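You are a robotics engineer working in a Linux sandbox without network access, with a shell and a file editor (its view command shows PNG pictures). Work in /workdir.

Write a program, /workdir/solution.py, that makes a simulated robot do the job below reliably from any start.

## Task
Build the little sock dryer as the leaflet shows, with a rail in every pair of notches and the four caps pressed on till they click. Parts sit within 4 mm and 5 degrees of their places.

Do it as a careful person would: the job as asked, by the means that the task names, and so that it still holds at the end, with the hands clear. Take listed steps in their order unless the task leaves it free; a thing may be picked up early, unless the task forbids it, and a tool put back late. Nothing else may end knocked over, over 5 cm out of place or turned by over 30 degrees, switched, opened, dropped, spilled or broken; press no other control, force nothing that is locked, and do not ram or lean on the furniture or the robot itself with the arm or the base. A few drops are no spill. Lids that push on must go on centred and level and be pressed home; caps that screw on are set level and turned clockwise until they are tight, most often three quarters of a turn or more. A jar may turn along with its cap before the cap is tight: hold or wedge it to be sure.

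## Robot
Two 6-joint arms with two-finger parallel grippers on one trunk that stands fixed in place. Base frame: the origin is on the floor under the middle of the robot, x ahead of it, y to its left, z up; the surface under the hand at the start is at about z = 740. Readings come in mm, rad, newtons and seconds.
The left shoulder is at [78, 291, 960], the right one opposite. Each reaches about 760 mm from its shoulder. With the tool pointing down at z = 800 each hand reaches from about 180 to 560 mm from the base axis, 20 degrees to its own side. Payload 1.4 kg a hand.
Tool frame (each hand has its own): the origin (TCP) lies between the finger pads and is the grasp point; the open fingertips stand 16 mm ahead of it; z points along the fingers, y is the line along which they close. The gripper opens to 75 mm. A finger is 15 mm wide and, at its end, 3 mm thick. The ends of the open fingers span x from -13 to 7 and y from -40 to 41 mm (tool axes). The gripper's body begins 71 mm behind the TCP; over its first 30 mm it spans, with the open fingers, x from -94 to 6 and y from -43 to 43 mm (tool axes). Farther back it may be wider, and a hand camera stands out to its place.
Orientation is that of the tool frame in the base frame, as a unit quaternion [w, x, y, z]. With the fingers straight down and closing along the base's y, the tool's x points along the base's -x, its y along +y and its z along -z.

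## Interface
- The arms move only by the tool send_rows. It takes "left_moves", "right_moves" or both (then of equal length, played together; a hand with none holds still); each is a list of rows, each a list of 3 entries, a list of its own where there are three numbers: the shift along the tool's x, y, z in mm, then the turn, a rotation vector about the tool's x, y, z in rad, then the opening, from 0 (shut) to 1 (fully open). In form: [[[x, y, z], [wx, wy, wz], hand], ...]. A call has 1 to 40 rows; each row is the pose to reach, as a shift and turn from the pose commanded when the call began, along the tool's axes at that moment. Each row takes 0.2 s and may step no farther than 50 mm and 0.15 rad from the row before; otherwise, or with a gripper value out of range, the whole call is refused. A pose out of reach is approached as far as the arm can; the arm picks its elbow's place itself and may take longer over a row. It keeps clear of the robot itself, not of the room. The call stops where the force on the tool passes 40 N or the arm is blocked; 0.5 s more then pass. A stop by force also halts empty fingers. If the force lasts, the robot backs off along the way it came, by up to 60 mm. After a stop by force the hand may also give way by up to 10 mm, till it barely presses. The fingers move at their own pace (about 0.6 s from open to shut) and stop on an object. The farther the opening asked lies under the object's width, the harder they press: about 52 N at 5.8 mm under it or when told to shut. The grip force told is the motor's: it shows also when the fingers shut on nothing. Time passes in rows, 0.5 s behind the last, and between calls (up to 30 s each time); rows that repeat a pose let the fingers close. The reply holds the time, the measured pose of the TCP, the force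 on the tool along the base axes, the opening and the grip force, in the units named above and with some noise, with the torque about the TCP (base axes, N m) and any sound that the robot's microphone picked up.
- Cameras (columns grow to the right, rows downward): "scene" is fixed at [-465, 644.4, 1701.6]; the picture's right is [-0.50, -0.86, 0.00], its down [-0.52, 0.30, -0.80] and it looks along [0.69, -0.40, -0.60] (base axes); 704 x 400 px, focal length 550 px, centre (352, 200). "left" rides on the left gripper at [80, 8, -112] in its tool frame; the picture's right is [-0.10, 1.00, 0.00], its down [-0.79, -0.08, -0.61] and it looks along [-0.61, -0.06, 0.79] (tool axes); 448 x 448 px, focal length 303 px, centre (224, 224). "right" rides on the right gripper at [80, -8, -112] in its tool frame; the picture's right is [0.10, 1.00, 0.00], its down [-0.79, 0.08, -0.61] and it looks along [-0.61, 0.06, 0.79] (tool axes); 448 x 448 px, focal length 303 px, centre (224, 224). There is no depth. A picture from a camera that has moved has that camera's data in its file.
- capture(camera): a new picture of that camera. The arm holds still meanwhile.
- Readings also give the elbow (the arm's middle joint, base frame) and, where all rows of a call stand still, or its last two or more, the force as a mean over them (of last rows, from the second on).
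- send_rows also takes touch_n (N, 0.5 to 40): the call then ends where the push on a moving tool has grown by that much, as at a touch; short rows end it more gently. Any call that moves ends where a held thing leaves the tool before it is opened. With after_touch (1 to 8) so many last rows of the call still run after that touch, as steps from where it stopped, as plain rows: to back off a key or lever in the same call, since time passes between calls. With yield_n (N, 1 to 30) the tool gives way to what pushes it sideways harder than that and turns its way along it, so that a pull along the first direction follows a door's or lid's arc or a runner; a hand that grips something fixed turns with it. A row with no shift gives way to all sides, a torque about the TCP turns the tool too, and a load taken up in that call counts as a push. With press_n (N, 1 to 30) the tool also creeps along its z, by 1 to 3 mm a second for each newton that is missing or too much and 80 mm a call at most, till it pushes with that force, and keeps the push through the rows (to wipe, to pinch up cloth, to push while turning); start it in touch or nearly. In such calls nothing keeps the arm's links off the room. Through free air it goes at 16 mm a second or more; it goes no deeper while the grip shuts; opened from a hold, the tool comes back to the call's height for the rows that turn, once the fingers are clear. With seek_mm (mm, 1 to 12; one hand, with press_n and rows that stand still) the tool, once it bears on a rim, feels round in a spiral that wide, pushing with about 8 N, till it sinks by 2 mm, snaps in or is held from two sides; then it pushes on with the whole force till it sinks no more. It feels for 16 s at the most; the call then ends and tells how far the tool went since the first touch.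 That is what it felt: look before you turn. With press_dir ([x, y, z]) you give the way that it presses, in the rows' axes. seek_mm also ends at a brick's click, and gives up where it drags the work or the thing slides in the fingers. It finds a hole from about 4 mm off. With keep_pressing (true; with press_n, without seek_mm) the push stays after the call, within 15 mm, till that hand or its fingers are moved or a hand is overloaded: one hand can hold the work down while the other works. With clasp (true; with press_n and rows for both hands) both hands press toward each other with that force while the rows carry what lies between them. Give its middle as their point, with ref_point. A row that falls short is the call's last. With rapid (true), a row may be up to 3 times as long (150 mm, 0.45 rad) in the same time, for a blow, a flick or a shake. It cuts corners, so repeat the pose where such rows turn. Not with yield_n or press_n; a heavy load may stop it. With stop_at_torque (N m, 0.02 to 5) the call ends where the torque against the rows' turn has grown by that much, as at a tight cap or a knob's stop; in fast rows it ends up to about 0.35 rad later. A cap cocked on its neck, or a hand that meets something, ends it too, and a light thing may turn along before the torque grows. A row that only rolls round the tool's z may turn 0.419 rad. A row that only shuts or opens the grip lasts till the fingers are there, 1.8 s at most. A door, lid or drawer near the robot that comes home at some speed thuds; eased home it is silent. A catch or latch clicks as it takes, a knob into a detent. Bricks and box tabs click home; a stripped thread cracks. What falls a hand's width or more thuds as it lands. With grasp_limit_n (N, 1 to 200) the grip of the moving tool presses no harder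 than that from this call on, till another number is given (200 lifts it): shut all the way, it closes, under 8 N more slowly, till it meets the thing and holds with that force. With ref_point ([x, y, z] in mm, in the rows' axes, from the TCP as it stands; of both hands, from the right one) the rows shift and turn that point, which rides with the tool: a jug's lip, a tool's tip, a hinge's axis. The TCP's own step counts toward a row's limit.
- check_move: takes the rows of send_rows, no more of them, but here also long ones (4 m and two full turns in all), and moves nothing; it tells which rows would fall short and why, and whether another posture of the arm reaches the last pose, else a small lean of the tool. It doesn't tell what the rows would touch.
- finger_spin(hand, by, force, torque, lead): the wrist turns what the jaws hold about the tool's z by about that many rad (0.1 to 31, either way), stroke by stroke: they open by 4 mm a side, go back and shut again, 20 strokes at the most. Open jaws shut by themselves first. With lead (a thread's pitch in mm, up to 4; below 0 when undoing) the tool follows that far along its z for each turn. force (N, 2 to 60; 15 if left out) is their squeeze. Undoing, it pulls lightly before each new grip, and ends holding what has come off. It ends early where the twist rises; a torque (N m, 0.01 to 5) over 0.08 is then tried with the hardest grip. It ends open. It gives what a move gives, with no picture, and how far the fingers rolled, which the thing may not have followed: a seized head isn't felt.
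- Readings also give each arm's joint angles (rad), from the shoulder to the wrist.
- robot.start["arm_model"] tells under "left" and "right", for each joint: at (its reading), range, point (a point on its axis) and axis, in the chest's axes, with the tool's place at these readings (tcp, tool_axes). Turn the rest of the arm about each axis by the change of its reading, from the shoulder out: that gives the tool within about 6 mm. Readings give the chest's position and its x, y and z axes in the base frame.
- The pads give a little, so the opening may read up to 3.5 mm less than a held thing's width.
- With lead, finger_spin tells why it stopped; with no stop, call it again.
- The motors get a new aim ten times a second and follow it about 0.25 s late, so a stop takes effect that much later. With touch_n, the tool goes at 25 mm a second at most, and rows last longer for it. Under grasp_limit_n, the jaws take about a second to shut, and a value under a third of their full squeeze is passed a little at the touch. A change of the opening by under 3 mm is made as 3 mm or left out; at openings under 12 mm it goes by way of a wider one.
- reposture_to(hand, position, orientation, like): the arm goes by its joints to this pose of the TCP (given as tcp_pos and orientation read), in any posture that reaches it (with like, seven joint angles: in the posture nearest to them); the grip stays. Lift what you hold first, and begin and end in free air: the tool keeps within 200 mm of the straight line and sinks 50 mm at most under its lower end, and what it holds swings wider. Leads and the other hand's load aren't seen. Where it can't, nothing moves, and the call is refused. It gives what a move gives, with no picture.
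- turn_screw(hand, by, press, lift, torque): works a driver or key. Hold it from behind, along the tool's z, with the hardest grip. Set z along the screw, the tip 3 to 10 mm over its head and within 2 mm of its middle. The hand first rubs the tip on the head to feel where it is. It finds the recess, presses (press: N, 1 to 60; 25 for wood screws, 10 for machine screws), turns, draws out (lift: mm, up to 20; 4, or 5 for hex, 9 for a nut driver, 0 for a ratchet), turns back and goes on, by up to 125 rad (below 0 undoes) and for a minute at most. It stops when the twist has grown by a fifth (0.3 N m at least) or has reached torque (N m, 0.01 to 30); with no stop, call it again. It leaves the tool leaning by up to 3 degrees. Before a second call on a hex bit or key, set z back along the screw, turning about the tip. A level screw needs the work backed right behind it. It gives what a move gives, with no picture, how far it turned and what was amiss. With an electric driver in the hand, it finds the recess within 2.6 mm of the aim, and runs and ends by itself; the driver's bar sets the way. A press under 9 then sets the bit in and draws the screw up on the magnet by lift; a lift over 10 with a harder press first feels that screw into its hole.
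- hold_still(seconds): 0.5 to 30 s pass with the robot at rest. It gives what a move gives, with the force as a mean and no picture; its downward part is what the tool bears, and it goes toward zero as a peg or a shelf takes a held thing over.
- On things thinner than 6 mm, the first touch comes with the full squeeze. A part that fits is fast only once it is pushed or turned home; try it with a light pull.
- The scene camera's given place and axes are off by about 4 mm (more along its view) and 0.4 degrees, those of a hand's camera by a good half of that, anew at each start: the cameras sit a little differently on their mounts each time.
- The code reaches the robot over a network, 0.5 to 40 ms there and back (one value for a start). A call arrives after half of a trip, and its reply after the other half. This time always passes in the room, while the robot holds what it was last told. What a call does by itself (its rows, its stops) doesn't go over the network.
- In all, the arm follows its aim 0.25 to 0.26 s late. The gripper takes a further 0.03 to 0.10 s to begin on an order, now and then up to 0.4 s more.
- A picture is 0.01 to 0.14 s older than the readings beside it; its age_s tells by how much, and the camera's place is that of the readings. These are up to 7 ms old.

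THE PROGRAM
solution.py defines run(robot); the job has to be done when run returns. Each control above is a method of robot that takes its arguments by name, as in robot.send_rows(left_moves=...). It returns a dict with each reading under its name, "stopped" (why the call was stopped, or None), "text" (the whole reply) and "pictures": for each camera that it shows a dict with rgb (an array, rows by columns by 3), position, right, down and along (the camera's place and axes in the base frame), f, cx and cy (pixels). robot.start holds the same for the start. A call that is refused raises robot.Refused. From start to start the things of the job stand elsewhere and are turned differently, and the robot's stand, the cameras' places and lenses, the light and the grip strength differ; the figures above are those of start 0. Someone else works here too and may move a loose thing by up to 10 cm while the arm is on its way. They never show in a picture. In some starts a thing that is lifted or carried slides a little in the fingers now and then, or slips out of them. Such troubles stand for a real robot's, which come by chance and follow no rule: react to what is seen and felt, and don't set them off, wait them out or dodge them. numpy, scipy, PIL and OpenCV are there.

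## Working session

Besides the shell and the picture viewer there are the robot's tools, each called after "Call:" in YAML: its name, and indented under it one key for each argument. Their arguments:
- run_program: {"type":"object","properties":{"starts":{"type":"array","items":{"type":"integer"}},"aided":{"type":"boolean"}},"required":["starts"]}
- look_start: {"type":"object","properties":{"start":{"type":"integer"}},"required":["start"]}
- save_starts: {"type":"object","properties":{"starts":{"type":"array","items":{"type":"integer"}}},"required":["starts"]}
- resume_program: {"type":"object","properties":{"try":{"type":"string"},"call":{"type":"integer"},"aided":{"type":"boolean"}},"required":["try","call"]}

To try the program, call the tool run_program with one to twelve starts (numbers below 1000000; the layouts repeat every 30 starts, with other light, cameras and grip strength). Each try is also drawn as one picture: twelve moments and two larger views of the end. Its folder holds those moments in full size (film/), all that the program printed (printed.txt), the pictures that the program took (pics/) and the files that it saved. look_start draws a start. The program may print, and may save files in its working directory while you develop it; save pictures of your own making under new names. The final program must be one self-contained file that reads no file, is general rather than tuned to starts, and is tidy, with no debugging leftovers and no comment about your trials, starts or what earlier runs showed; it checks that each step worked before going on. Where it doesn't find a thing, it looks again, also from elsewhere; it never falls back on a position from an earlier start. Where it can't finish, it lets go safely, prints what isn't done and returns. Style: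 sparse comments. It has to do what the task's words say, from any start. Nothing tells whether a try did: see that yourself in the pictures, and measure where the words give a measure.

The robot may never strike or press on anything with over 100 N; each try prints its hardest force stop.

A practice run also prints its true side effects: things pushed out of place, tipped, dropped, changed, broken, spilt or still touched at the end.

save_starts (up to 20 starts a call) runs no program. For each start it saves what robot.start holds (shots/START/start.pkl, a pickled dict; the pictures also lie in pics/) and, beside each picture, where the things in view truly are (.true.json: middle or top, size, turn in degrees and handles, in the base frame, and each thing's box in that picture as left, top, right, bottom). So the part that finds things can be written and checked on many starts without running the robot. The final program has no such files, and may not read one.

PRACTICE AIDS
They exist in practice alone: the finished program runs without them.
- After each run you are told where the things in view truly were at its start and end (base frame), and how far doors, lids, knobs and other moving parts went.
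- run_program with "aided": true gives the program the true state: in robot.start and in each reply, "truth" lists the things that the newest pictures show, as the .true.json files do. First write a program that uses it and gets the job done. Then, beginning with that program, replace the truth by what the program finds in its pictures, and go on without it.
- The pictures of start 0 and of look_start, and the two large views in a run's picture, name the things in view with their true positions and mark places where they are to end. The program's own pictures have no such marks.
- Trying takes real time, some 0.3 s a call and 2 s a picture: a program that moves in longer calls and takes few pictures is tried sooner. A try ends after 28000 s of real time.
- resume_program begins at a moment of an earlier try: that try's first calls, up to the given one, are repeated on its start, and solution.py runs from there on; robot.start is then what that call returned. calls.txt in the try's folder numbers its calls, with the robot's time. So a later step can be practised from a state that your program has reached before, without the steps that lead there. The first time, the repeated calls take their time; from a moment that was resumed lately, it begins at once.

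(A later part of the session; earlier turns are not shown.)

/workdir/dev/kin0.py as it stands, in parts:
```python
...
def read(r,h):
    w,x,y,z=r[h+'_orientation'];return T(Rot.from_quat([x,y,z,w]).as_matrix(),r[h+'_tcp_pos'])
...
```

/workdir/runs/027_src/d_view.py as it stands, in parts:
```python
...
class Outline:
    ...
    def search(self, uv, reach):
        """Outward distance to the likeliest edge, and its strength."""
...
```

```bash
cd /workdir && cat dev/lg; W=190 dev/lg 027 150 604 730 | cut -c1-200 | head -190
```

```text
#!/bin/sh
# lg RUN START [from to] : overview or detail of a log
f=$(ls -d /workdir/runs/$1_start$2*/ | head -1)log.txt
if [ -z "$3" ]; then grep -E "MOVE|TROUBLE|FORCED|STOPPED|REPLY|STUCK|DROPPED|END|BAD|Error|NOTE" $f | cut -c1-${W:-130}
else awk -v a=$3 -v b=$4 '{n=substr($1,2)+0} n>=a&&n<=b' $f | grep -v -E "${X:-^$}" | sed 's/  */ /g' | cut -c1-${W:-130}; fi
[604] see l up0:0.97/70 up1:0.92/71 wi0:0.99/185 na0:0.95/571 ra3:0.96/36 ra4:0.94/40 ra7:0.54/42
[604] examine 0.49 [ 0.3 0.2 -0.1 -0. 0. 0.2] [-0.1 -0.1]
[604] CHECKPOINT narrow clock 1451 real 1758 cpu 283
[604] MOVE left na1 RELAY cost 246.7 w 26 tilt 33>20 at [52.9 10.3 13. ] to [289.1 407.5 751.4]
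[605] travel right 2 clear 40
[606] travel left 19 clear 1
[609] see l ba0:0.83/894 up2:1.00/119 up3:0.97/132 wi1:0.96/288 na1:0.99/507 ra7:0.46/126
[615] take at [ 2.7 -3.8 -0.5 -0.9 -0.4 -0. ]
[616] gap 25.2 26.0
[617] travel left 20 clear 8
[621] see l tr0:0.91/168 na1:0.99/270 ra0:1.00/117 ra1:0.98/167 ra2:1.00/152
[623] put down 0.46
[627] travel left 9 clear 19
[629] see l ba0:0.76/154 tr0:0.77/420 ra0:0.78/230 ra1:0.91/249 ra2:0.97/209
[629] travel left 2 clear 24
[631] see l ba0:0.86/359 tr0:0.99/254 ra1:1.00/170 ra2:1.00/192
[631] travel left 2 clear 26
[633] see l tr0:0.99/185 wi1:0.86/144 ra0:0.80/47 ra1:0.68/79 ra2:0.90/108
[633] guess narrow 0.97/1649 [304.4 408.1 752. ] [0. 1. 0.] yaw 88
[633] guess narrow 0.97/1651 [304.4 408.1 752. ] [0. 1. 0.] yaw 88
[633] guess narrow 0.28/498 [306.9 408. 755. ] [-0. 0.1 1. ] yaw -92
[633] guess narrow 0.77/1307 [304.3 408.1 752.2] [-0. 1. 0.] yaw -92
[633] guess narrow 0.44/727 [303.5 408.6 755.2] [-0. -0.1 -1. ] yaw 89
[633] guess narrow 0.97/1649 [304.4 408.1 752. ] [0. 1. 0.] yaw 88
[633] guess narrow 0.78/1336 [304.3 408.1 752.2] [ 0. -1. 0.] yaw 88
[633] see l ba0:0.74/154 tr0:0.78/420 na1:0.98/603 ra0:0.79/230 ra1:0.92/249 ra2:0.97/209
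[633] see l ba0:0.87/362 tr0:0.99/254 na1:0.99/570 ra1:1.00/174 ra2:1.00/196
[633] see l tr0:0.99/185 wi1:0.89/144 na1:0.97/514 ra0:0.80/47 ra1:0.68/79 ra2:0.92/108
[633] MOVE left na1 RELAY cost 29.2 w 26 tilt 10>10 at [49.8 9.4 13. ] to [423.7 51.5 751.4]
[634] travel left 2 clear 26
[636] see l tr0:0.96/147 na1:0.99/480 ra0:0.87/209 ra1:0.99/241 ra2:0.98/273
[638] take at [ 0.2 1.4 1.2 0. -0.1 0.1]
[639] gap 25.0 26.0
[640] travel left 6 clear 22
[643] see l ba0:0.90/306 bo0:0.96/316 na1:0.98/480
[647] put down 0.42
[651] travel left 6 clear 19
[653] see l ba0:0.93/1015 bo0:0.98/381 tr0:0.58/73 up1:1.00/39 up3:1.00/33
[653] travel left 3 clear 25
[655] see l ba0:0.91/402 bo0:0.92/301 wi1:0.96/211 ra4:0.50/60 ra5:0.88/350 ca3:1.00/38
[655] travel left 2 clear 23
[657] see l ba0:0.97/616 bo0:0.97/373 up3:0.81/86 wi1:0.97/185 ra4:1.00/68 ra5:0.99/301 ca3:1.00/33
[657] guess narrow 0.96/1375 [424.3 37.9 751.7] [ 0. 1. -0.] yaw -7
[657] guess narrow 0.96/1379 [424.3 37.9 751.7] [ 0. 1. -0.] yaw -7
[657] guess narrow 0.38/543 [425.2 39.9 753.2] [0. 0.2 1. ] yaw -9
[657] guess narrow 0.95/1374 [424.3 37.9 751.7] [ 0. 1. -0.] yaw -7
[657] guess narrow 0.30/387 [423.5 34.4 756.6] [-0. 0. -1.] yaw 170
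[657] guess narrow 0.96/1379 [424.3 37.9 751.7] [ 0. 1. -0.] yaw -7
[657] guess narrow 0.77/1097 [424.3 37.9 751.7] [ 0. -1. 0.] yaw -7
[657] see l ba0:0.93/1015 bo0:0.98/381 tr0:0.58/73 up1:1.00/38 up3:1.00/33 na1:0.97/464
[657] see l ba0:0.92/402 bo0:0.91/301 wi1:0.95/211 na1:0.94/494 ra4:0.70/60 ra5:0.90/349 ca3:1.00/38
[657] see l ba0:0.97/616 bo0:0.99/373 up3:0.81/86 wi1:0.97/185 na1:0.97/470 ra4:1.00/68 ra5:0.99/301 ca3:1.00/34
[657] MOVE right na1 cost 5.2 w 26 tilt 20>90 at [-48.2 -8.5 13. ] to [354.1 201.5 963.1]
[658] travel left 4 clear 22
[660] travel right 2 clear 20
[662] see r ba0:0.31/412 bo0:0.88/328 up1:0.92/69 na1:0.00/463
[662] TROUBLE the narrow is not where it was
[662] travel right 2 clear 23
[665] see r ba0:0.96/866 bo0:0.92/354 tr0:0.80/33 up1:1.00/38 up3:0.97/125 wi1:1.00/78 ra5:0.90/59
[665] travel right 2 clear 32
[667] see r ba0:0.96/811 bo0:0.96/254 tr0:0.89/154 ra0:0.23/31 ra4:0.40/69 ra5:1.00/108 ca3:1.00/41
[667] travel right 2 clear 40
[669] see r ba0:0.88/1030 bo0:0.94/429 tr0:0.55/190 up0:0.72/68 up1:0.95/83 up2:0.64/33 up3:0.86/106 wi0:0.71/136 wi1:1.00/48 ra3:0.74/44 ra4:1.00/32 ra5:0.96/95 ra7:0.79/58
[669] guess narrow 0.10/141 [426.1 39.3 753.9] [-0. 1. 0.2] yaw -7
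[669] guess narrow 0.51/730 [418.8 54.6 751.6] [-0. 1. 0.] yaw -7
[669] guess narrow 0.25/369 [378.6 53.2 759.6] [-0.1 0.1 1. ] yaw 1
[669] guess narrow 0.27/380 [379. 54.3 757.4] [0.1 1. 0. ] yaw 180
[669] guess narrow 0.21/299 [378.5 50.4 762.3] [ 0.2 0.1 -1. ] yaw -174
[669] guess narrow 0.51/723 [418.7 54.7 751.5] [-0. 1. 0.] yaw -7
[669] guess narrow 0.40/545 [417. 54.7 751.7] [-0. -1. -0.] yaw -7
[669] see r ba0:0.96/866 bo0:0.92/355 tr0:0.80/33 up1:1.00/38 up3:0.99/125 wi1:1.00/78 na1:0.53/480 ra5:0.91/59
[669] see r ba0:0.97/811 bo0:0.96/254 tr0:0.91/154 na1:0.47/504 ra0:0.22/33 ra4:0.32/64 ra5:1.00/104 ca3:1.00/41
[669] see r ba0:0.89/1029 bo0:0.95/429 tr0:0.55/190 up0:0.71/68 up1:0.95/83 up2:0.64/33 up3:0.86/106 wi0:0.72/135 wi1:1.00/48 na1:0.51/435 ra3:0.81/44 ra4:1.00/32 ra5:0.96/95 ra7:0.81/58
[669] MOVE right na1 cost 11.7 w 26 tilt 30>90 at [66.8 -9.9 13. ] to [354.1 201.6 963.2]
[670] travel right 4 clear 23
[672] see r ba0:0.78/338 bo0:0.91/279 wi1:0.73/149 na1:0.86/457 ra5:0.78/79 ca3:0.85/31
[675] take at [ 0.5 0.8 2.1 -0.1 -0. 0.1]
[676] gap 25.2 26.0
[677] travel right 11 clear 15
[680] see r ba0:0.92/140 bo0:0.97/54 up0:0.86/57 up1:0.94/131 up3:0.86/112 wi0:0.88/375 na0:0.99/314 na1:0.84/459 ra3:0.91/150 ra4:0.99/145 ra5:1.00/138 ra6:0.82/50 ra7:0.98/78
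[680] doubt 0.63 misfit [-1.2 -0.8 54.2 0.6 -1.4 -0.3]
[680] travel left 2 clear 40
[681] watch expects 0.46 of 17
[682] see l ba0:0.90/797 bo0:0.66/273 up1:0.94/94 up2:0.84/205 up3:0.89/211 wi0:0.96/209 wi1:0.91/365 na0:0.99/258 na1:0.35/524 ra3:0.86/199 ra4:0.84/295 ra5:0.92/275 ra7:0.97/383
[682] see l ba0:0.90/797 bo0:0.66/273 up1:0.94/94 up2:0.84/205 up3:0.89/211 wi0:0.96/209 wi1:0.91/365 na0:0.99/258 na1:0.33/512 ra3:0.86/199 ra4:0.84/295 ra5:0.92/275 ra7:0.97/383
[682] doubt 10.27 misfit [-1.2 -0.8 54.2 0.6 -1.4 -0.2]
[682] travel left 2 clear 37
[683] watch expects 0.68 of 16
[684] see l ba0:0.91/736 bo0:0.70/253 up0:0.92/114 up1:0.93/89 up2:0.91/212 up3:0.91/213 wi0:0.93/381 wi1:0.92/371 na0:0.99/293 na1:0.13/628 ra3:0.95/476 ra4:0.96/266 ra5:0.92/273 ra6:0.97/1
[684] see l ba0:0.91/736 bo0:0.70/253 up0:0.92/114 up1:0.93/89 up2:0.91/212 up3:0.91/213 wi0:0.93/381 wi1:0.92/371 na0:0.99/293 na1:0.30/587 ra3:0.95/476 ra4:0.96/266 ra5:0.92/273 ra6:0.97/1
[684] doubt 10.29 misfit [-1.1 -0.8 54.2 0.6 -1.4 -0.2]
[684] travel left 3 clear 22
[685] watch expects 0.68 of 16
[686] see l ba0:0.87/780 tr0:0.62/141 up0:0.92/88 up1:0.88/110 up2:0.90/178 up3:0.85/186 wi0:0.93/344 wi1:0.90/363 na0:0.97/325 na1:0.42/512 ra0:0.91/183 ra1:0.95/155 ra2:0.98/162 ra3:0.94/2
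[686] doubt 10.29 misfit [-1.1 -0.9 54.2 0.7 -1.4 -0.2]
[686] travel left 2 clear 27
[687] watch expects 0.73 of 16
[688] see l ba0:0.83/774 bo0:0.86/180 tr0:0.89/253 up0:0.97/119 up1:0.96/124 up2:0.98/36 up3:0.90/78 wi0:0.93/407 wi1:0.89/387 na0:0.99/175 na1:0.46/514 ra2:0.95/40 ra3:0.96/377 ra4:0.98/389
[688] see l ba0:0.83/774 bo0:0.86/180 tr0:0.89/253 up0:0.97/119 up1:0.96/124 up2:0.98/36 up3:0.90/78 wi0:0.93/407 wi1:0.89/387 na0:0.99/175 na1:0.46/514 ra2:0.95/40 ra3:0.96/377 ra4:0.98/389
[688] doubt 10.29 misfit [-1.1 -0.9 54.2 0.7 -1.4 -0.2]
[688] travel left 2 clear 36
[689] watch expects 0.71 of 16
[690] see l ba0:0.83/550 tr0:0.89/76 up0:0.96/80 up1:0.96/77 up2:0.95/363 up3:0.98/366 wi0:0.83/173 wi1:0.96/441 na0:0.99/238 na1:0.31/661 ra2:1.00/42 ra3:0.88/243 ra4:0.98/243 ra5:0.92/199 
[690] doubt 10.29 misfit [-1.1 -0.9 54.2 0.7 -1.4 -0.2]
[691] TROUBLE the narrow cannot be seen over its place
[691] travel left 6 clear 18
[692] travel right 2 clear 26
[695] see r ba0:0.93/185 bo0:0.95/66 up0:0.91/48 up1:0.93/127 up3:0.88/124 wi0:0.89/367 na0:0.98/278 na1:0.83/459 ra3:0.90/141 ra4:0.99/161 ra5:0.99/156 ra6:0.89/49 ra7:0.99/99
[695] doubt 1.55 misfit [ 0. -0.7 46.2 -0.1 -0.7 -0.5]
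[695] travel left 2 clear 34
[696] watch expects 0.78 of 17
[697] see l ba0:0.91/718 bo0:0.96/293 tr0:0.99/57 up2:0.97/111 up3:0.85/128 wi0:0.93/66 wi1:0.91/468 na1:0.40/561 ra3:0.94/258 ra4:0.99/318 ra5:0.96/373 ra6:0.98/195 ra7:0.98/277 ca3:1.00/34
[697] see l ba0:0.91/718 bo0:0.96/293 tr0:0.99/57 up2:0.97/111 up3:0.85/128 wi0:0.93/66 wi1:0.91/468 na1:0.44/561 ra3:0.94/258 ra4:0.99/318 ra5:0.96/373 ra6:0.98/195 ra7:0.98/277 ca3:1.00/34
[697] doubt 10.28 misfit [ 0.1 -0.7 46.1 0.1 -0.7 -0.5]
[697] travel left 5 clear 24
[699] watch expects 0.73 of 16
[700] see l ba0:0.90/717 bo0:0.76/31 tr0:0.73/117 up0:0.98/59 up1:0.93/92 up2:0.98/187 up3:0.90/220 wi0:0.94/330 wi1:0.95/350 na0:0.98/246 na1:0.42/617 ra3:0.99/195 ra4:0.95/269 ra5:0.89/316
[700] see l ba0:0.90/717 bo0:0.76/31 tr0:0.73/117 up0:0.98/59 up1:0.93/92 up2:0.98/187 up3:0.90/220 wi0:0.94/330 wi1:0.95/350 na0:0.98/246 na1:0.44/617 ra3:0.99/195 ra4:0.95/269 ra5:0.89/316
[700] doubt 10.30 misfit [ 0.1 -0.7 46.1 0.2 -0.7 -0.5]
[700] travel left 2 clear 33
[701] watch expects 0.70 of 16
[702] see l ba0:0.87/830 bo0:0.77/80 tr0:0.88/114 up0:0.91/40 up1:0.44/40 up2:0.99/298 up3:0.91/303 wi0:0.96/143 wi1:0.96/462 na0:0.99/223 na1:0.40/592 ra1:1.00/39 ra2:1.00/75 ra3:0.93/290 r
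[702] doubt 10.29 misfit [ 0.1 -0.7 46.1 0.2 -0.7 -0.5]
[702] travel left 2 clear 38
[703] watch expects 0.71 of 16
[704] see l ba0:0.92/741 bo0:0.44/95 tr0:0.89/229 up0:0.92/47 up1:0.97/61 up2:0.99/207 up3:0.88/226 wi0:0.93/308 wi1:0.94/446 na0:0.99/125 na1:0.40/570 ra3:0.95/238 ra4:0.93/225 ra5:0.86/279
[704] see l ba0:0.92/741 bo0:0.44/95 tr0:0.89/229 up0:0.92/47 up1:0.97/61 up2:0.99/207 up3:0.88/226 wi0:0.93/308 wi1:0.94/446 na0:0.99/125 na1:0.40/570 ra3:0.95/238 ra4:0.93/225 ra5:0.86/279
[704] doubt 10.29 misfit [ 0.1 -0.7 46.2 0.2 -0.7 -0.5]
[704] travel left 2 clear 40
[705] watch expects 0.68 of 16
[706] see l ba0:0.90/721 tr0:0.77/199 up0:0.95/68 up1:0.91/79 up2:0.96/209 up3:0.90/216 wi0:0.95/316 wi1:0.92/393 na0:0.98/207 na1:0.42/571 ra2:0.97/119 ra3:0.98/222 ra4:0.94/293 ra5:0.91/28
[706] doubt 10.29 misfit [ 0.1 -0.7 46.1 0.2 -0.7 -0.5]
[707] TROUBLE the narrow cannot be seen over its place
[707] travel left 4 clear 16
[708] travel right 2 clear 26
[711] see r ba0:0.97/159 bo0:0.98/62 up0:0.85/53 up1:0.91/131 up3:0.91/120 wi0:0.90/364 na0:0.97/283 na1:0.83/459 ra3:0.89/145 ra4:0.98/154 ra5:0.99/153 ra6:0.84/51 ra7:0.97/92
[711] doubt 1.58 misfit [-1. -2.5 49. 0. -0.2 -0. ]
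[711] travel left 2 clear 40
[712] watch expects 0.75 of 17
[713] see l ba0:0.94/593 bo0:0.91/251 up0:0.95/109 up1:0.91/42 up2:0.91/242 up3:0.92/293 wi0:0.95/252 wi1:0.94/324 na0:1.00/242 na1:0.45/530 ra3:1.00/274 ra4:0.87/214 ra5:0.96/215 ra6:0.99/1
[713] doubt 0.79 misfit [-0.8 -2.2 48.9 0.3 -0.2 -0. ]
[715] settle 0.77 [-0.5 -0.5 41.9 -0.1 0.1 0.2]
[716] push to 29.9 F 0 [-1. -0.3 30.1 -0.1 -0.2 0. ] f [0.1 1.1 0.5]
[717] push to 27.5 F 0 [-1.3 -0.2 27. -0. -0.2 0. ] f [-0.4 0.5 1.4]
[718] push to 11.0 F 0 [ 0.5 -0.8 10.3 -0. -0.3 -0.1] f [-0.1 1.3 2.1]
[719] push to -1.5 F 0 [-0.5 -1. 0.3 0.2 0.1 0.1] f [0.6 0.6 2.3]
[723] see l ba0:0.94/466 bo0:0.88/247 up0:0.92/109 up1:0.90/84 up2:0.91/167 up3:0.88/224 wi0:0.94/341 wi1:0.91/328 na0:1.00/240 na1:0.57/515 ra3:1.00/275 ra4:0.95/221 ra5:0.85/239 ra6:0.99/1
[723] examine 1.08 [-0. 2.8 -1.2 -1.8 1.5 0.4] [-0.4 -2. ]
[724] see r bo0:0.98/125 up1:0.85/89 up3:0.89/112 wi0:0.84/323 wi1:0.93/522 na1:0.81/465 ra3:0.77/64 ra4:0.90/215 ra5:0.89/196 ra6:0.74/42 ra7:0.85/187
[724] examine 0.59 [-1.7 0.6 1. -0.9 2.1 0.5] [ 2. -0.1]
[724] CHECKPOINT cap clock 1805 real 2155 cpu 354
[725] travel left 2 clear 40
[726] travel right 6 clear 23
[728] see r bo0:0.91/666
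[728] travel right 4 clear 26
[730] see r bo0:0.97/467
[730] travel right 2 clear 27
```

```bash
cd /workdir && ls runs/027_start150*/ | tr '\n' ' ' | cut -c1-600; cat dev/ov.py; python3 dev/ov.py 027 150 4 1 657 662 665 667 669 672 680 682 686 713 723 724
```

```text
calls.txt ck0041.pkl ck0070.pkl ck0096.pkl ck0125.pkl ck0146.pkl ck0188.pkl ck0222.pkl ck0251.pkl ck0273.pkl ck0300.pkl ck0327.pkl ck0361.pkl ck0604.pkl ck0724.pkl ck0774.pkl ck0795.pkl ck0828.pkl ck0881.pkl ck0908.pkl ck0931.pkl film film.png log.txt o0024.jpg o0027.jpg o0039.jpg o0041.jpg o0044.jpg o0051.jpg o0054.jpg o0056.jpg o0067.jpg o0068.jpg o0070.jpg o0074.jpg o0083.jpg o0085.jpg o0095.jpg o0096.jpg o0100.jpg o0109.jpg o0112.jpg o0124.jpg o0125.jpg o0127.jpg o0134.jpg o0135.jpg o0145.jpg o0146.jpg o0151.jpg o0163.jpg o0166.jpg o0172.jpg o0173.jpg o0187.jpg o0188.jpg o0192.jpg o0199.jp
# ov.py RUN START cols scale n n n  [CROP env]
import sys,glob,os;sys.path.insert(0,'/workdir/dev')
from mont import mont
d='/workdir/runs/%03d_start%s'%(int(sys.argv[1]),sys.argv[2]);fs=[]
for n in sys.argv[5:]:
    a,b=(map(int,n.split('-')) if '-' in n else (int(n),int(n)));fs+=[f for f in sorted(glob.glob(d+'/o*.jpg')) if a<=int(os.path.basename(f)[1:5])<=b]
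mont(fs,'/workdir/v/m.png',int(sys.argv[3]),float(sys.argv[4]),tuple(map(int,os.environ['CROP'].split(','))) if 'CROP' in os.environ else None)
```

View /workdir/v/m.png

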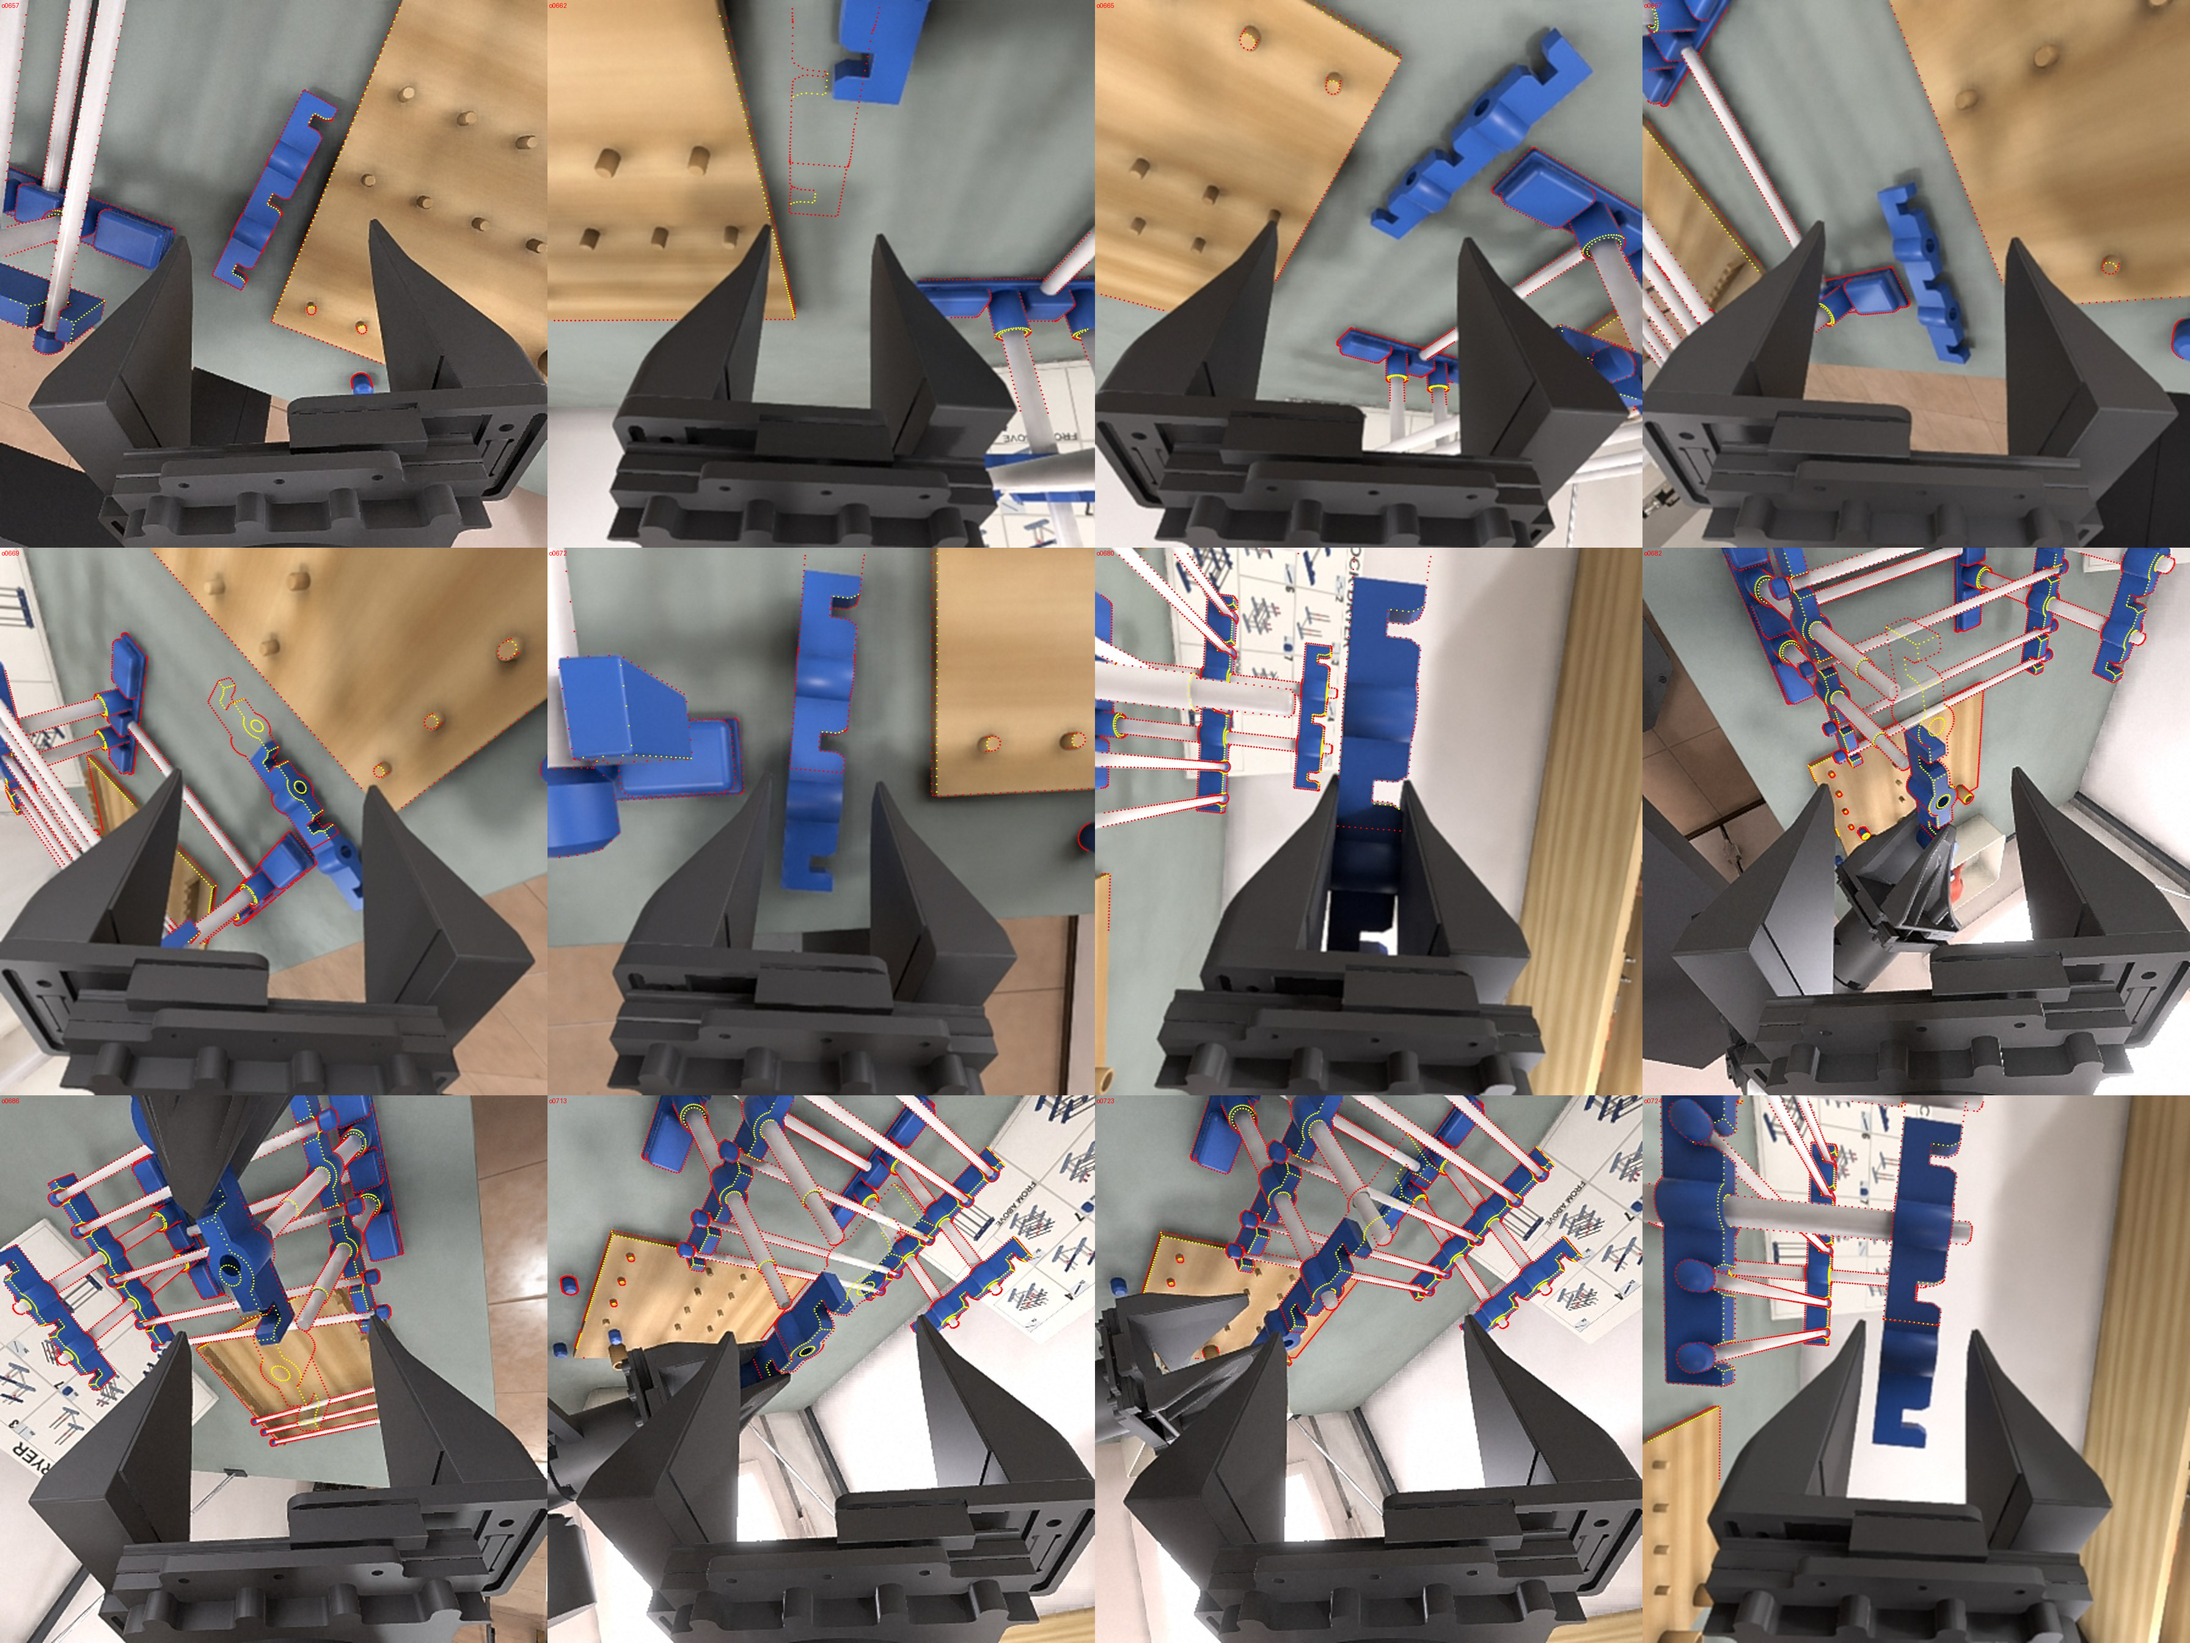

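```bash
cd /workdir && cat > dev/t36.py <<'E'
import re,glob,collections,numpy as np
# match of the held / examined arm in measure and examine; accepted guess shares
meas=collections.defaultdict(list);exam=collections.defaultdict(list);acc=collections.defaultdict(list)
for f in sorted(glob.glob('runs/02[1-7]_start*/log.txt')):
    L=open(f).read().split('\n');cur=None;hand=None;last=None;g=[]
    for i,l in enumerate(L):
        m=re.search(r'MOVE (\w+) (\w\w\d)',l)
        if m: hand,cur=m.group(1)[0],m.group(2)
        if ' see ' in l: last=l
        if cur and last and (' doubt ' in l or ' examine ' in l):
            m=re.search(cur+r':([\d.]+)/(\d+)',last)
            own=last.split()[2]==hand
            if m:(meas if ' doubt ' in l else exam)[cur[:2],own].append((float(m.group(1)),int(m.group(2)),f[5:-8],l.split()[0]))
for name,d in(('measure',meas),('examine',exam)):
    for k in sorted(d):
        a=np.array([x[0] for x in d[k]]);print(name,k,len(a),np.percentile(a,[1,3,10,25,50]).round(2))
        if k[0] in('wi','na'):print('    ',[(x[0],x[1],x[2][:3]+'/'+x[2][9:],x[3]) for x in d[k] if x[0]<0.72 and '027_start150' not in x[2]][:14])
E
python3 dev/t36.py; grep -h -c "cannot be seen" runs/02[1-7]_start*/log.txt | tr '\n' ' '; grep "cannot be seen" runs/02[1-7]_start*/log.txt
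```

```text
measure ('ca', False) 380 [0.16 0.29 0.39 0.58 0.85]
measure ('ca', True) 272 [0.24 0.36 0.53 0.61 0.68]
measure ('na', False) 218 [0.31 0.39 0.57 0.83 0.94]
     [(0.7, 400, '021/68', '[468]'), (0.5, 287, '022/100', '[434]'), (0.59, 304, '022/100', '[444]'), (0.69, 511, '022/112', '[476]'), (0.61, 344, '022/95', '[587]'), (0.7, 371, '023/103', '[491]'), (0.45, 350, '023/103', '[562]'), (0.53, 382, '023/103', '[564]'), (0.53, 366, '023/103', '[566]'), (0.58, 337, '023/103', '[568]'), (0.44, 441, '023/106', '[450]'), (0.14, 443, '023/109', '[437]'), (0.7, 427, '023/110', '[411]'), (0.71, 474, '024/133', '[428]')]
measure ('na', True) 170 [0.56 0.7  0.79 0.84 0.9 ]
     [(0.51, 207, '021/82', '[466]'), (0.7, 127, '021/89', '[421]'), (0.68, 143, '023/101', '[391]'), (0.58, 147, '023/101', '[403]'), (0.44, 189, '023/109', '[434]'), (0.69, 366, '027/164', '[576]')]
measure ('ra', False) 1112 [0.45 0.51 0.64 0.75 0.83]
measure ('ra', True) 967 [0.55 0.62 0.72 0.83 0.93]
measure ('up', False) 308 [0.59 0.63 0.7  0.79 0.86]
measure ('up', True) 275 [0.62 0.67 0.77 0.84 0.9 ]
measure ('wi', False) 324 [0.56 0.7  0.82 0.89 0.94]
     [(0.69, 641, '021/75', '[200]'), (0.71, 414, '022/93', '[179]'), (0.55, 400, '022/95', '[246]'), (0.68, 681, '023/109', '[167]'), (0.71, 624, '023/110', '[175]'), (0.59, 607, '024/121', '[191]'), (0.61, 706, '024/146', '[217]'), (0.49, 632, '024/146', '[226]'), (0.14, 505, '026/137', '[193]'), (0.45, 540, '026/139', '[188]'), (0.65, 629, '026/139', '[235]'), (0.7, 64, '026/148', '[194]'), (0.69, 63, '026/148', '[198]')]
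measure ('wi', True) 309 [0.5  0.57 0.65 0.72 0.81]
     [(0.62, 499, '021/68', '[261]'), (0.69, 262, '021/75', '[198]'), (0.66, 270, '021/75', '[210]'), (0.71, 263, '021/82', '[220]'), (0.57, 268, '021/86', '[164]'), (0.6, 235, '021/86', '[175]'), (0.55, 249, '021/86', '[203]'), (0.43, 255, '021/86', '[211]'), (0.56, 208, '021/86', '[221]'), (0.67, 265, '021/89', '[210]'), (0.58, 236, '021/89', '[216]'), (0.66, 257, '022/102', '[186]'), (0.69, 226, '022/107', '[202]'), (0.7, 258, '022/112', '[207]')]
examine ('ca', False) 22 [0.16 0.25 0.36 0.76 0.92]
examine ('ca', True) 26 [0.36 0.39 0.42 0.61 0.9 ]
examine ('na', False) 131 [0.62 0.78 0.87 0.92 0.95]
     [(0.18, 632, '021/64', '[479]')]
examine ('na', True) 131 [0.77 0.8  0.83 0.85 0.88]
     [(0.21, 386, '021/64', '[477]')]
examine ('ra', False) 599 [0.4  0.51 0.65 0.77 0.84]
examine ('ra', True) 544 [0.32 0.54 0.72 0.84 0.93]
examine ('up', False) 307 [0.34 0.57 0.72 0.81 0.87]
examine ('up', True) 271 [0.18 0.62 0.75 0.82 0.89]
examine ('wi', False) 143 [0.   0.03 0.9  0.95 0.97]
     [(0.0, 515, '022/97', '[259]'), (0.22, 350, '022/97', '[262]'), (0.0, 452, '023/92', '[207]'), (0.0, 883, '023/92', '[210]'), (0.0, 317, '025/132', '[194]'), (0.04, 626, '025/132', '[197]'), (0.03, 539, '026/136', '[199]'), (0.05, 590, '026/136', '[202]'), (0.1, 612, '027/164', '[265]'), (0.1, 592, '027/164', '[268]')]
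examine ('wi', True) 139 [0.12 0.26 0.75 0.83 0.92]
     [(0.58, 204, '022/102', '[218]'), (0.1, 255, '022/97', '[260]'), (0.65, 428, '023/106', '[214]'), (0.69, 317, '023/110', '[244]'), (0.25, 153, '023/92', '[208]'), (0.71, 270, '025/127', '[227]'), (0.25, 164, '025/132', '[195]'), (0.5, 367, '026/136', '[200]'), (0.0, 958, '026/136', '[206]'), (0.29, 170, '026/141', '[239]'), (0.43, 157, '026/143', '[195]'), (0.15, 516, '027/164', '[266]')]
0 0 0 3 0 0 0 0 0 0 0 0 0 0 0 0 0 0 0 0 8 0 0 0 0 0 0 0 0 0 0 0 2 0 0 0 0 0 0 0 0 0 0 0 0 0 0 0 0 1 0 0 0 0 0 0 0 2 0 0 0 0 0 0 0 0 0 runs/021_start68/log.txt:[631] TROUBLE the cap cannot be seen over its place
runs/021_start68/log.txt:[638] TROUBLE the cap cannot be seen over its place
runs/021_start68/log.txt:[646] TROUBLE the cap cannot be seen over its place
runs/023_start103/log.txt:[479] TROUBLE the narrow cannot be seen over its place
runs/023_start103/log.txt:[495] TROUBLE the narrow cannot be seen over its place
runs/023_start103/log.txt:[556] TROUBLE the narrow cannot be seen over its place
runs/023_start103/log.txt:[570] TROUBLE the narrow cannot be seen over its place
runs/023_start103/log.txt:[584] TROUBLE the narrow cannot be seen over its place
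runs/023_start103/log.txt:[625] TROUBLE the narrow cannot be seen over its place
runs/023_start103/log.txt:    raise Trouble(f"the {part.kind} cannot be seen over its place")
runs/023_start103/log.txt:core.Trouble: the narrow cannot be seen over its place
runs/024_start128/log.txt:[491] TROUBLE the cap cannot be seen over its place
runs/024_start128/log.txt:[506] TROUBLE the cap cannot be seen over its place
runs/026_start137/log.txt:[548] TROUBLE the narrow cannot be seen over its place
runs/027_start150/log.txt:[691] TROUBLE the narrow cannot be seen over its place
runs/027_start150/log.txt:[707] TROUBLE the narrow cannot be seen over its place
```

```bash
cd /workdir && cat src/h_find.py; grep -n "SOCKET_Y\|NOTCHES\|SHOULDER\|UPRIGHT_LENGTH\|ARM_HEIGHT" src/c_shapes.py | head -20; sed -n '/^def align/,$p' src/d_view.py
```

```text
# ---------------------------------------------------------------- finding things in pictures

STOCK = {"board": [("upright", shift(x, 0, BOARD_TOP)) for x in BOARD_UPRIGHTS]
         + [(kind, shift(0, y, BOARD_TOP)) for kind, rows in BOARD_ARMS.items() for y in rows],
         "tray": [("rail", shift(0, y, TRAY_RAIL_Z)) for y in TRAY_RAILS], "base": []}
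HALO = {"base": 14, "board": 12, "tray": 12, "upright": 8, "rail": 7, "wide": 15, "narrow": 15, "cap": 9}


class Probes:
    """Pairs of points, in and beside a resting thing, that should differ in colour."""

    def __init__(self, kind, rest):
        self.kind, self.rest = kind, rest
        around, pairs = rot(2, degrees(0, 315, 45))[:, :3, 0], []
        for name, pose in [(kind, rest)] + [piece for piece in STOCK.get(kind, []) if piece[0] != "upright"]:
            shape = SHAPES[name]
            depths = [(shape.balls[:, :3] @ s.normals.T - s.offsets).max(1) for s in shape.solids]
            colours = np.array([s.colour for s in shape.solids])[np.argmin(depths, 0)]
            inside = np.repeat(apply(pose, shape.balls[:, :3]), len(around), 0)
            outside = inside + ((shape.balls[:, 3, None, None] + HALO[name]) * around).reshape(-1, 3)
            apart = Space("left", moved(pose, shape.blocks)).distance(Cluster(6, [0, 0, 0, 0]), shift_by(outside), len(ROBOT_BLOCKS))
            pairs.append(np.c_[inside, outside, np.repeat(colours, len(around))][apart > HALO[name] - 2.5])
        pairs = np.vstack(pairs)
        pairs = np.vstack([RNG.permutation(pairs[pairs[:, 6] == colour])[:40] for colour in (BLUE, WHITE, WOOD)])
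        self.inside, self.outside, self.colour = pairs[:, :3], pairs[:, 3:6], pairs[:, 6].astype(int)
        self.main = self.colour.min()
        self.centre = apply(rest, SHAPES[kind].middle)


PROBES = {kind: [Probes(kind, rest) for rest in RESTS.get(kind, [np.eye(4)])] for kind in HALO}


class Clues:
    """The colours of a view, where it shows the table and none of the known things."""

    def __init__(self, view, scene):
        self.view = view
        v, u = np.mgrid[0.5:view.rgb.shape[0]:2, 0.5:view.rgb.shape[1]:2]
        points = view.ground(np.c_[u.ravel(), v.ravel()], TABLE)
        self.points = apply(inv(view.pose), points).reshape(u.shape + (3,))
        self.open = (self.points[..., 2] > 30) & (norm(points[:, :2] - (400, 100)) < 800).reshape(u.shape)
        self.cover(view.screens + scene)

    def cover(self, scene):
        view = self.view
        self.open[self.open] = ~Lens(view.pose, view.f, view.centre).hidden(self.points[self.open], scene)
        self.free = cv2.erode(cv2.resize(self.open.astype(np.float32), view.rgb.shape[1::-1]), np.ones((5, 5)), borderValue=0)

    def marks(self, colour):
        """Pixels that stand out in a colour."""
        layer, around = (cv2.GaussianBlur(self.view.layers[..., colour], (0, 0), sigma) for sigma in (0.8, 6))
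        return np.argwhere((layer > 0.5) & (layer - around > 0.2) & (self.free > 0.5))[:, ::-1]

    def likeness(self, probes, places, blur):
        places, pair = inv(self.view.pose) @ places, np.arange(len(probes.colour))
        a, b = (self.view.project(places, p) for p in (probes.inside, probes.outside))
        own, beside = (self.view.blurred(blur, uv)[:, pair, probes.colour] for uv in (a, b))
        return (sample(self.free, a) * (np.clip(own - beside, -0.3, 1) * sample(self.free, b) - 0.4 * np.clip(0.7 - own, 0, 1))).mean(1)


def hunt(probes, clues, allowed, count=5000):
    """The likeliest pose of a resting thing among the clues, and how well it stands out."""
    seeds = []
    for clue in clues:
        marks = clue.marks(probes.main)
        if len(marks):
            anchors = RNG.choice(probes.inside[probes.colour == probes.main], 4 * len(marks))
            points = clue.view.ground(np.tile(marks, (4, 1)), TABLE + anchors[:, 2])
            seeds.append(np.c_[points, anchors][allowed(points)])
    if not sum(map(len, seeds)):
        return None, 0.0
    seeds = RNG.choice(np.vstack(seeds), count)
    places = shift_by(seeds[:, :3]) @ rot(2, RNG.uniform(-PI, PI, count)) @ shift_by(-seeds[:, 3:])
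    size, loose = max(SHAPES[probes.kind].size, 40), probes.kind not in STOCK
    for spread, blur in ((14, 2.5), (9, 2.5), (6, 2.5), (4, 1.5), (2.5, 1.5), (1.5, 0.8), (0, 0.8)):
        scores = sum(clue.likeness(probes, places, blur) for clue in clues)
        tops = apply(places, probes.inside)[..., 2] - TABLE - probes.inside[:, 2]
        scores -= 0.02 * np.maximum(-tops.min(1), 0) + 0.002 * np.abs(tops).max(1) + ~allowed(apply(places, probes.centre))
        best = np.argsort(-scores)[:int(3 * spread) + 1]
        places, score = places[best], scores[best[0]]
        steps = RNG.normal(size=(1200, 6)) * spread * np.array([1, 1, 0.4 * loose, 0, 0.4 * loose / size, 1 / size])
        steps[:len(places)] = 0
        places = np.resize(places, (1200, 4, 4)) @ shift_by(probes.centre) @ twist(steps) @ shift_by(-probes.centre)
    return places[0] @ probes.rest, score


def hollowness(view, pose, scene):
    """How much the darkness of a cap's two ends, as far as they face a camera, speaks for its pose."""
    pose, score = inv(view.pose) @ pose, 0.0
    for z, outward in ((0, -1), (CAP_HEIGHT, 1)):
        points = apply(pose, np.vstack([ring(r, z, count=12) for r in (2, 4, 7.3)]))
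        facing = -outward * pose[:3, 2] @ unit(points.mean(0))
        if facing > 0.2 and view.framed(points).all() and view.hidden(points, scene).mean() < 0.25:
            blue = sample(view.rgb, view.pixels(points)[None])[0, :, 2]
            dark = 1 - blue[:24].mean() / (np.median(blue[24:]) + 1)
            score += min(2 * facing, 1) * (np.clip(dark - 0.2, -0.2, 0.25) if z == 0 else -np.clip(dark - 0.15, 0, 0.3))
    return score


def turn_cap(guess, views, scene):
    """A cap's outline hardly tells how it rests, so all ways are tried: pose, share matched, lead over other ways."""
    shape, tried = SHAPES["cap"], []
    middle = shift_by(apply(guess, shape.middle))
    ways = [(middle @ turn @ shift_by(-shape.middle), (1.5, 1.5, 0.1), 0) for turn in (np.eye(4), rot(1, PI))]
    ways += [(middle @ rot(2, yaw) @ LYING @ shift_by(-shape.middle), (18, 1.5, 0.1), 0) for yaw in degrees(0, 320, 40)]
    for pose, turns, doubt in ways + [(guess @ flip, (12, 12, 0.1), 0.2) for flip in (np.eye(4), RESTS["cap"][2])]:
        pose = fit(shape, pose, spread_about(shape.middle, 2.5, turns), views, scene, 300)[0]
        singly = [fit(shape, pose, spread_about(shape.middle, 0.8, 0.1), [view], scene, 60) for view in views]
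        length = sum(f[2] for f in singly)
        share = length / (sum(f[2] / f[1] for f in singly if f[1]) + 1e-9)
        dark = sum(hollowness(view, f[0], scene) for view, f in zip(views, singly))
        tried.append((share + length / 1500 + 0.6 * dark - doubt, pose, share))
    dbg("cap ways", np.array([t[0] for t in tried]) * 100)
    score, pose, share = max(tried, key=lambda t: t[0])
    return pose, share, score - max(s for s, other, _ in tried if other[:3, 2] @ pose[:3, 2] < 0.7)


def table_edge(clues, sample_at, across):
    """How near to the robot the table is seen to come."""
    xs = np.arange(150.0, 500, 5)
    points = np.stack(np.broadcast_arrays(xs[:, None], np.linspace(*across, 60), TABLE), -1)
    votes = np.zeros((2, len(xs)))
    for clue in clues:
        logs = np.log(cv2.GaussianBlur(clue.view.rgb.astype(np.float32), (0, 0), 1.5) + 8)
        image = np.dstack([logs - logs.mean(2, keepdims=True), clue.free])
        own, all_over = (sample(image, clue.view.pixels(apply(inv(clue.view.pose), p))) for p in (sample_at[None], points))
        own = own[own[..., 3] > 0.9]
        if len(own) > 8:
            seen = all_over[..., 3] > 0.9
            votes += (seen & (norm(all_over[..., :3] - np.median(own[:, :3], 0)) < 0.07)).sum(1), seen.sum(1)
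    dbg("edge", np.round(votes[0] / (votes[1] + 1), 1)[::2])
    off = np.flatnonzero(votes[0] < 0.6 * votes[1] + 3)
    return xs[off[off < np.argmax(votes[0])].max(initial=0)] + 8
80:FOOT_X, SOCKET_Y = 130.0, 29.0
82:UPRIGHT_LENGTH = 251.0
83:SHOULDER = {"wide": 115.0, "narrow": 215.0}
85:NOTCHES = {"wide": (-95, -60, 0, 60, 95), "narrow": (-60, 0, 60)}
86:ARM_HEIGHT, NOTCH_FLOOR = 26.0, 13.2
101:                       lathe([(12.35, 7), (12.35, SOCKET_TOP)], BLUE, (x, s * SOCKET_Y))]
102:            rims.append((9.8, SOCKET_TOP, (x, s * SOCKET_Y), 1))
103:            blocks.append(stud(x, s * SOCKET_Y, 12.5, 0, 40))
108:    low, high, top = SHOULDER["wide"], SHOULDER["narrow"], UPRIGHT_LENGTH
118:    half, notches, top = ARM_HALF[kind], list(NOTCHES[kind]), ARM_HEIGHT
127:    for x in (-SOCKET_Y, SOCKET_Y):
160:        blocks += [stud(x, y, 3.5, 0, 19) for x in (-135, -SOCKET_Y, SOCKET_Y)]
def align(shape, pose, cov, views, scene, count=500):
    """Coarse search for the world pose at which the silhouette has most contrast in the views."""
    guess, prior = pose, np.linalg.inv(cov + 1e-10 * np.eye(6))
    for level in range(7):
        if level in (0, 2, 4):
            outlines = [v.outlines([(pose, shape)], scene + [(pose, shape)], 120)[0] for v in views]
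            outlines = [o for o in outlines if o.length > 15]
        if not outlines:
            break
        spreads = [o.spread(inv(o.view.pose) @ pose, cov) for o in outlines]
        if max(spreads) < 0.7:
            break
        poses = pose @ twist(draw(cov, count) * np.linspace(0, 1.4, count)[:, None] ** 0.3)
        blurs = [min((0.8, 1.5, 2.5, 4, 6), key=lambda b: abs(b - s / 3.5)) for s in spreads]
        scores = sum(o.contrast(inv(o.view.pose) @ poses, cov, b) for o, b in zip(outlines, blurs))
        moves = untwist(inv(guess) @ poses)
        pose = poses[np.argmax(scores - 0.008 * max(scores.max(), 0) * np.minimum(((moves @ prior) * moves).sum(1), 25))]
        cov = cov * 0.22
    return pose


def fit(shape, guess, cov, views, scene, count=500):
    """Pose of one shape from several views of known pose: pose, share and length of the outline that is matched."""
    pose = align(shape, guess, cov, views, scene, count)
    prior = np.linalg.inv(cov + 1e-10 * np.eye(6))
    for step, reach in enumerate((4, 3, 3, 2, 2, 2)):
        if step in (0, 3):
            outlines = [v.outlines([(pose, shape)], scene + [(pose, shape)], 150)[0] for v in views]
            outlines = [o for o in outlines if o.length > 15]
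            if not outlines:
                return pose, 0.0, 0.0
        info, pull = map(sum, zip(*[o.evidence(inv(o.view.pose) @ pose, reach) for o in outlines]))
        pose = pose @ twist(np.linalg.solve(info + prior, pull + prior @ untwist(inv(pose) @ guess)))
    matched = sum(o.match * o.length for o in outlines)
    return pose, matched / sum(o.length for o in outlines), matched
```

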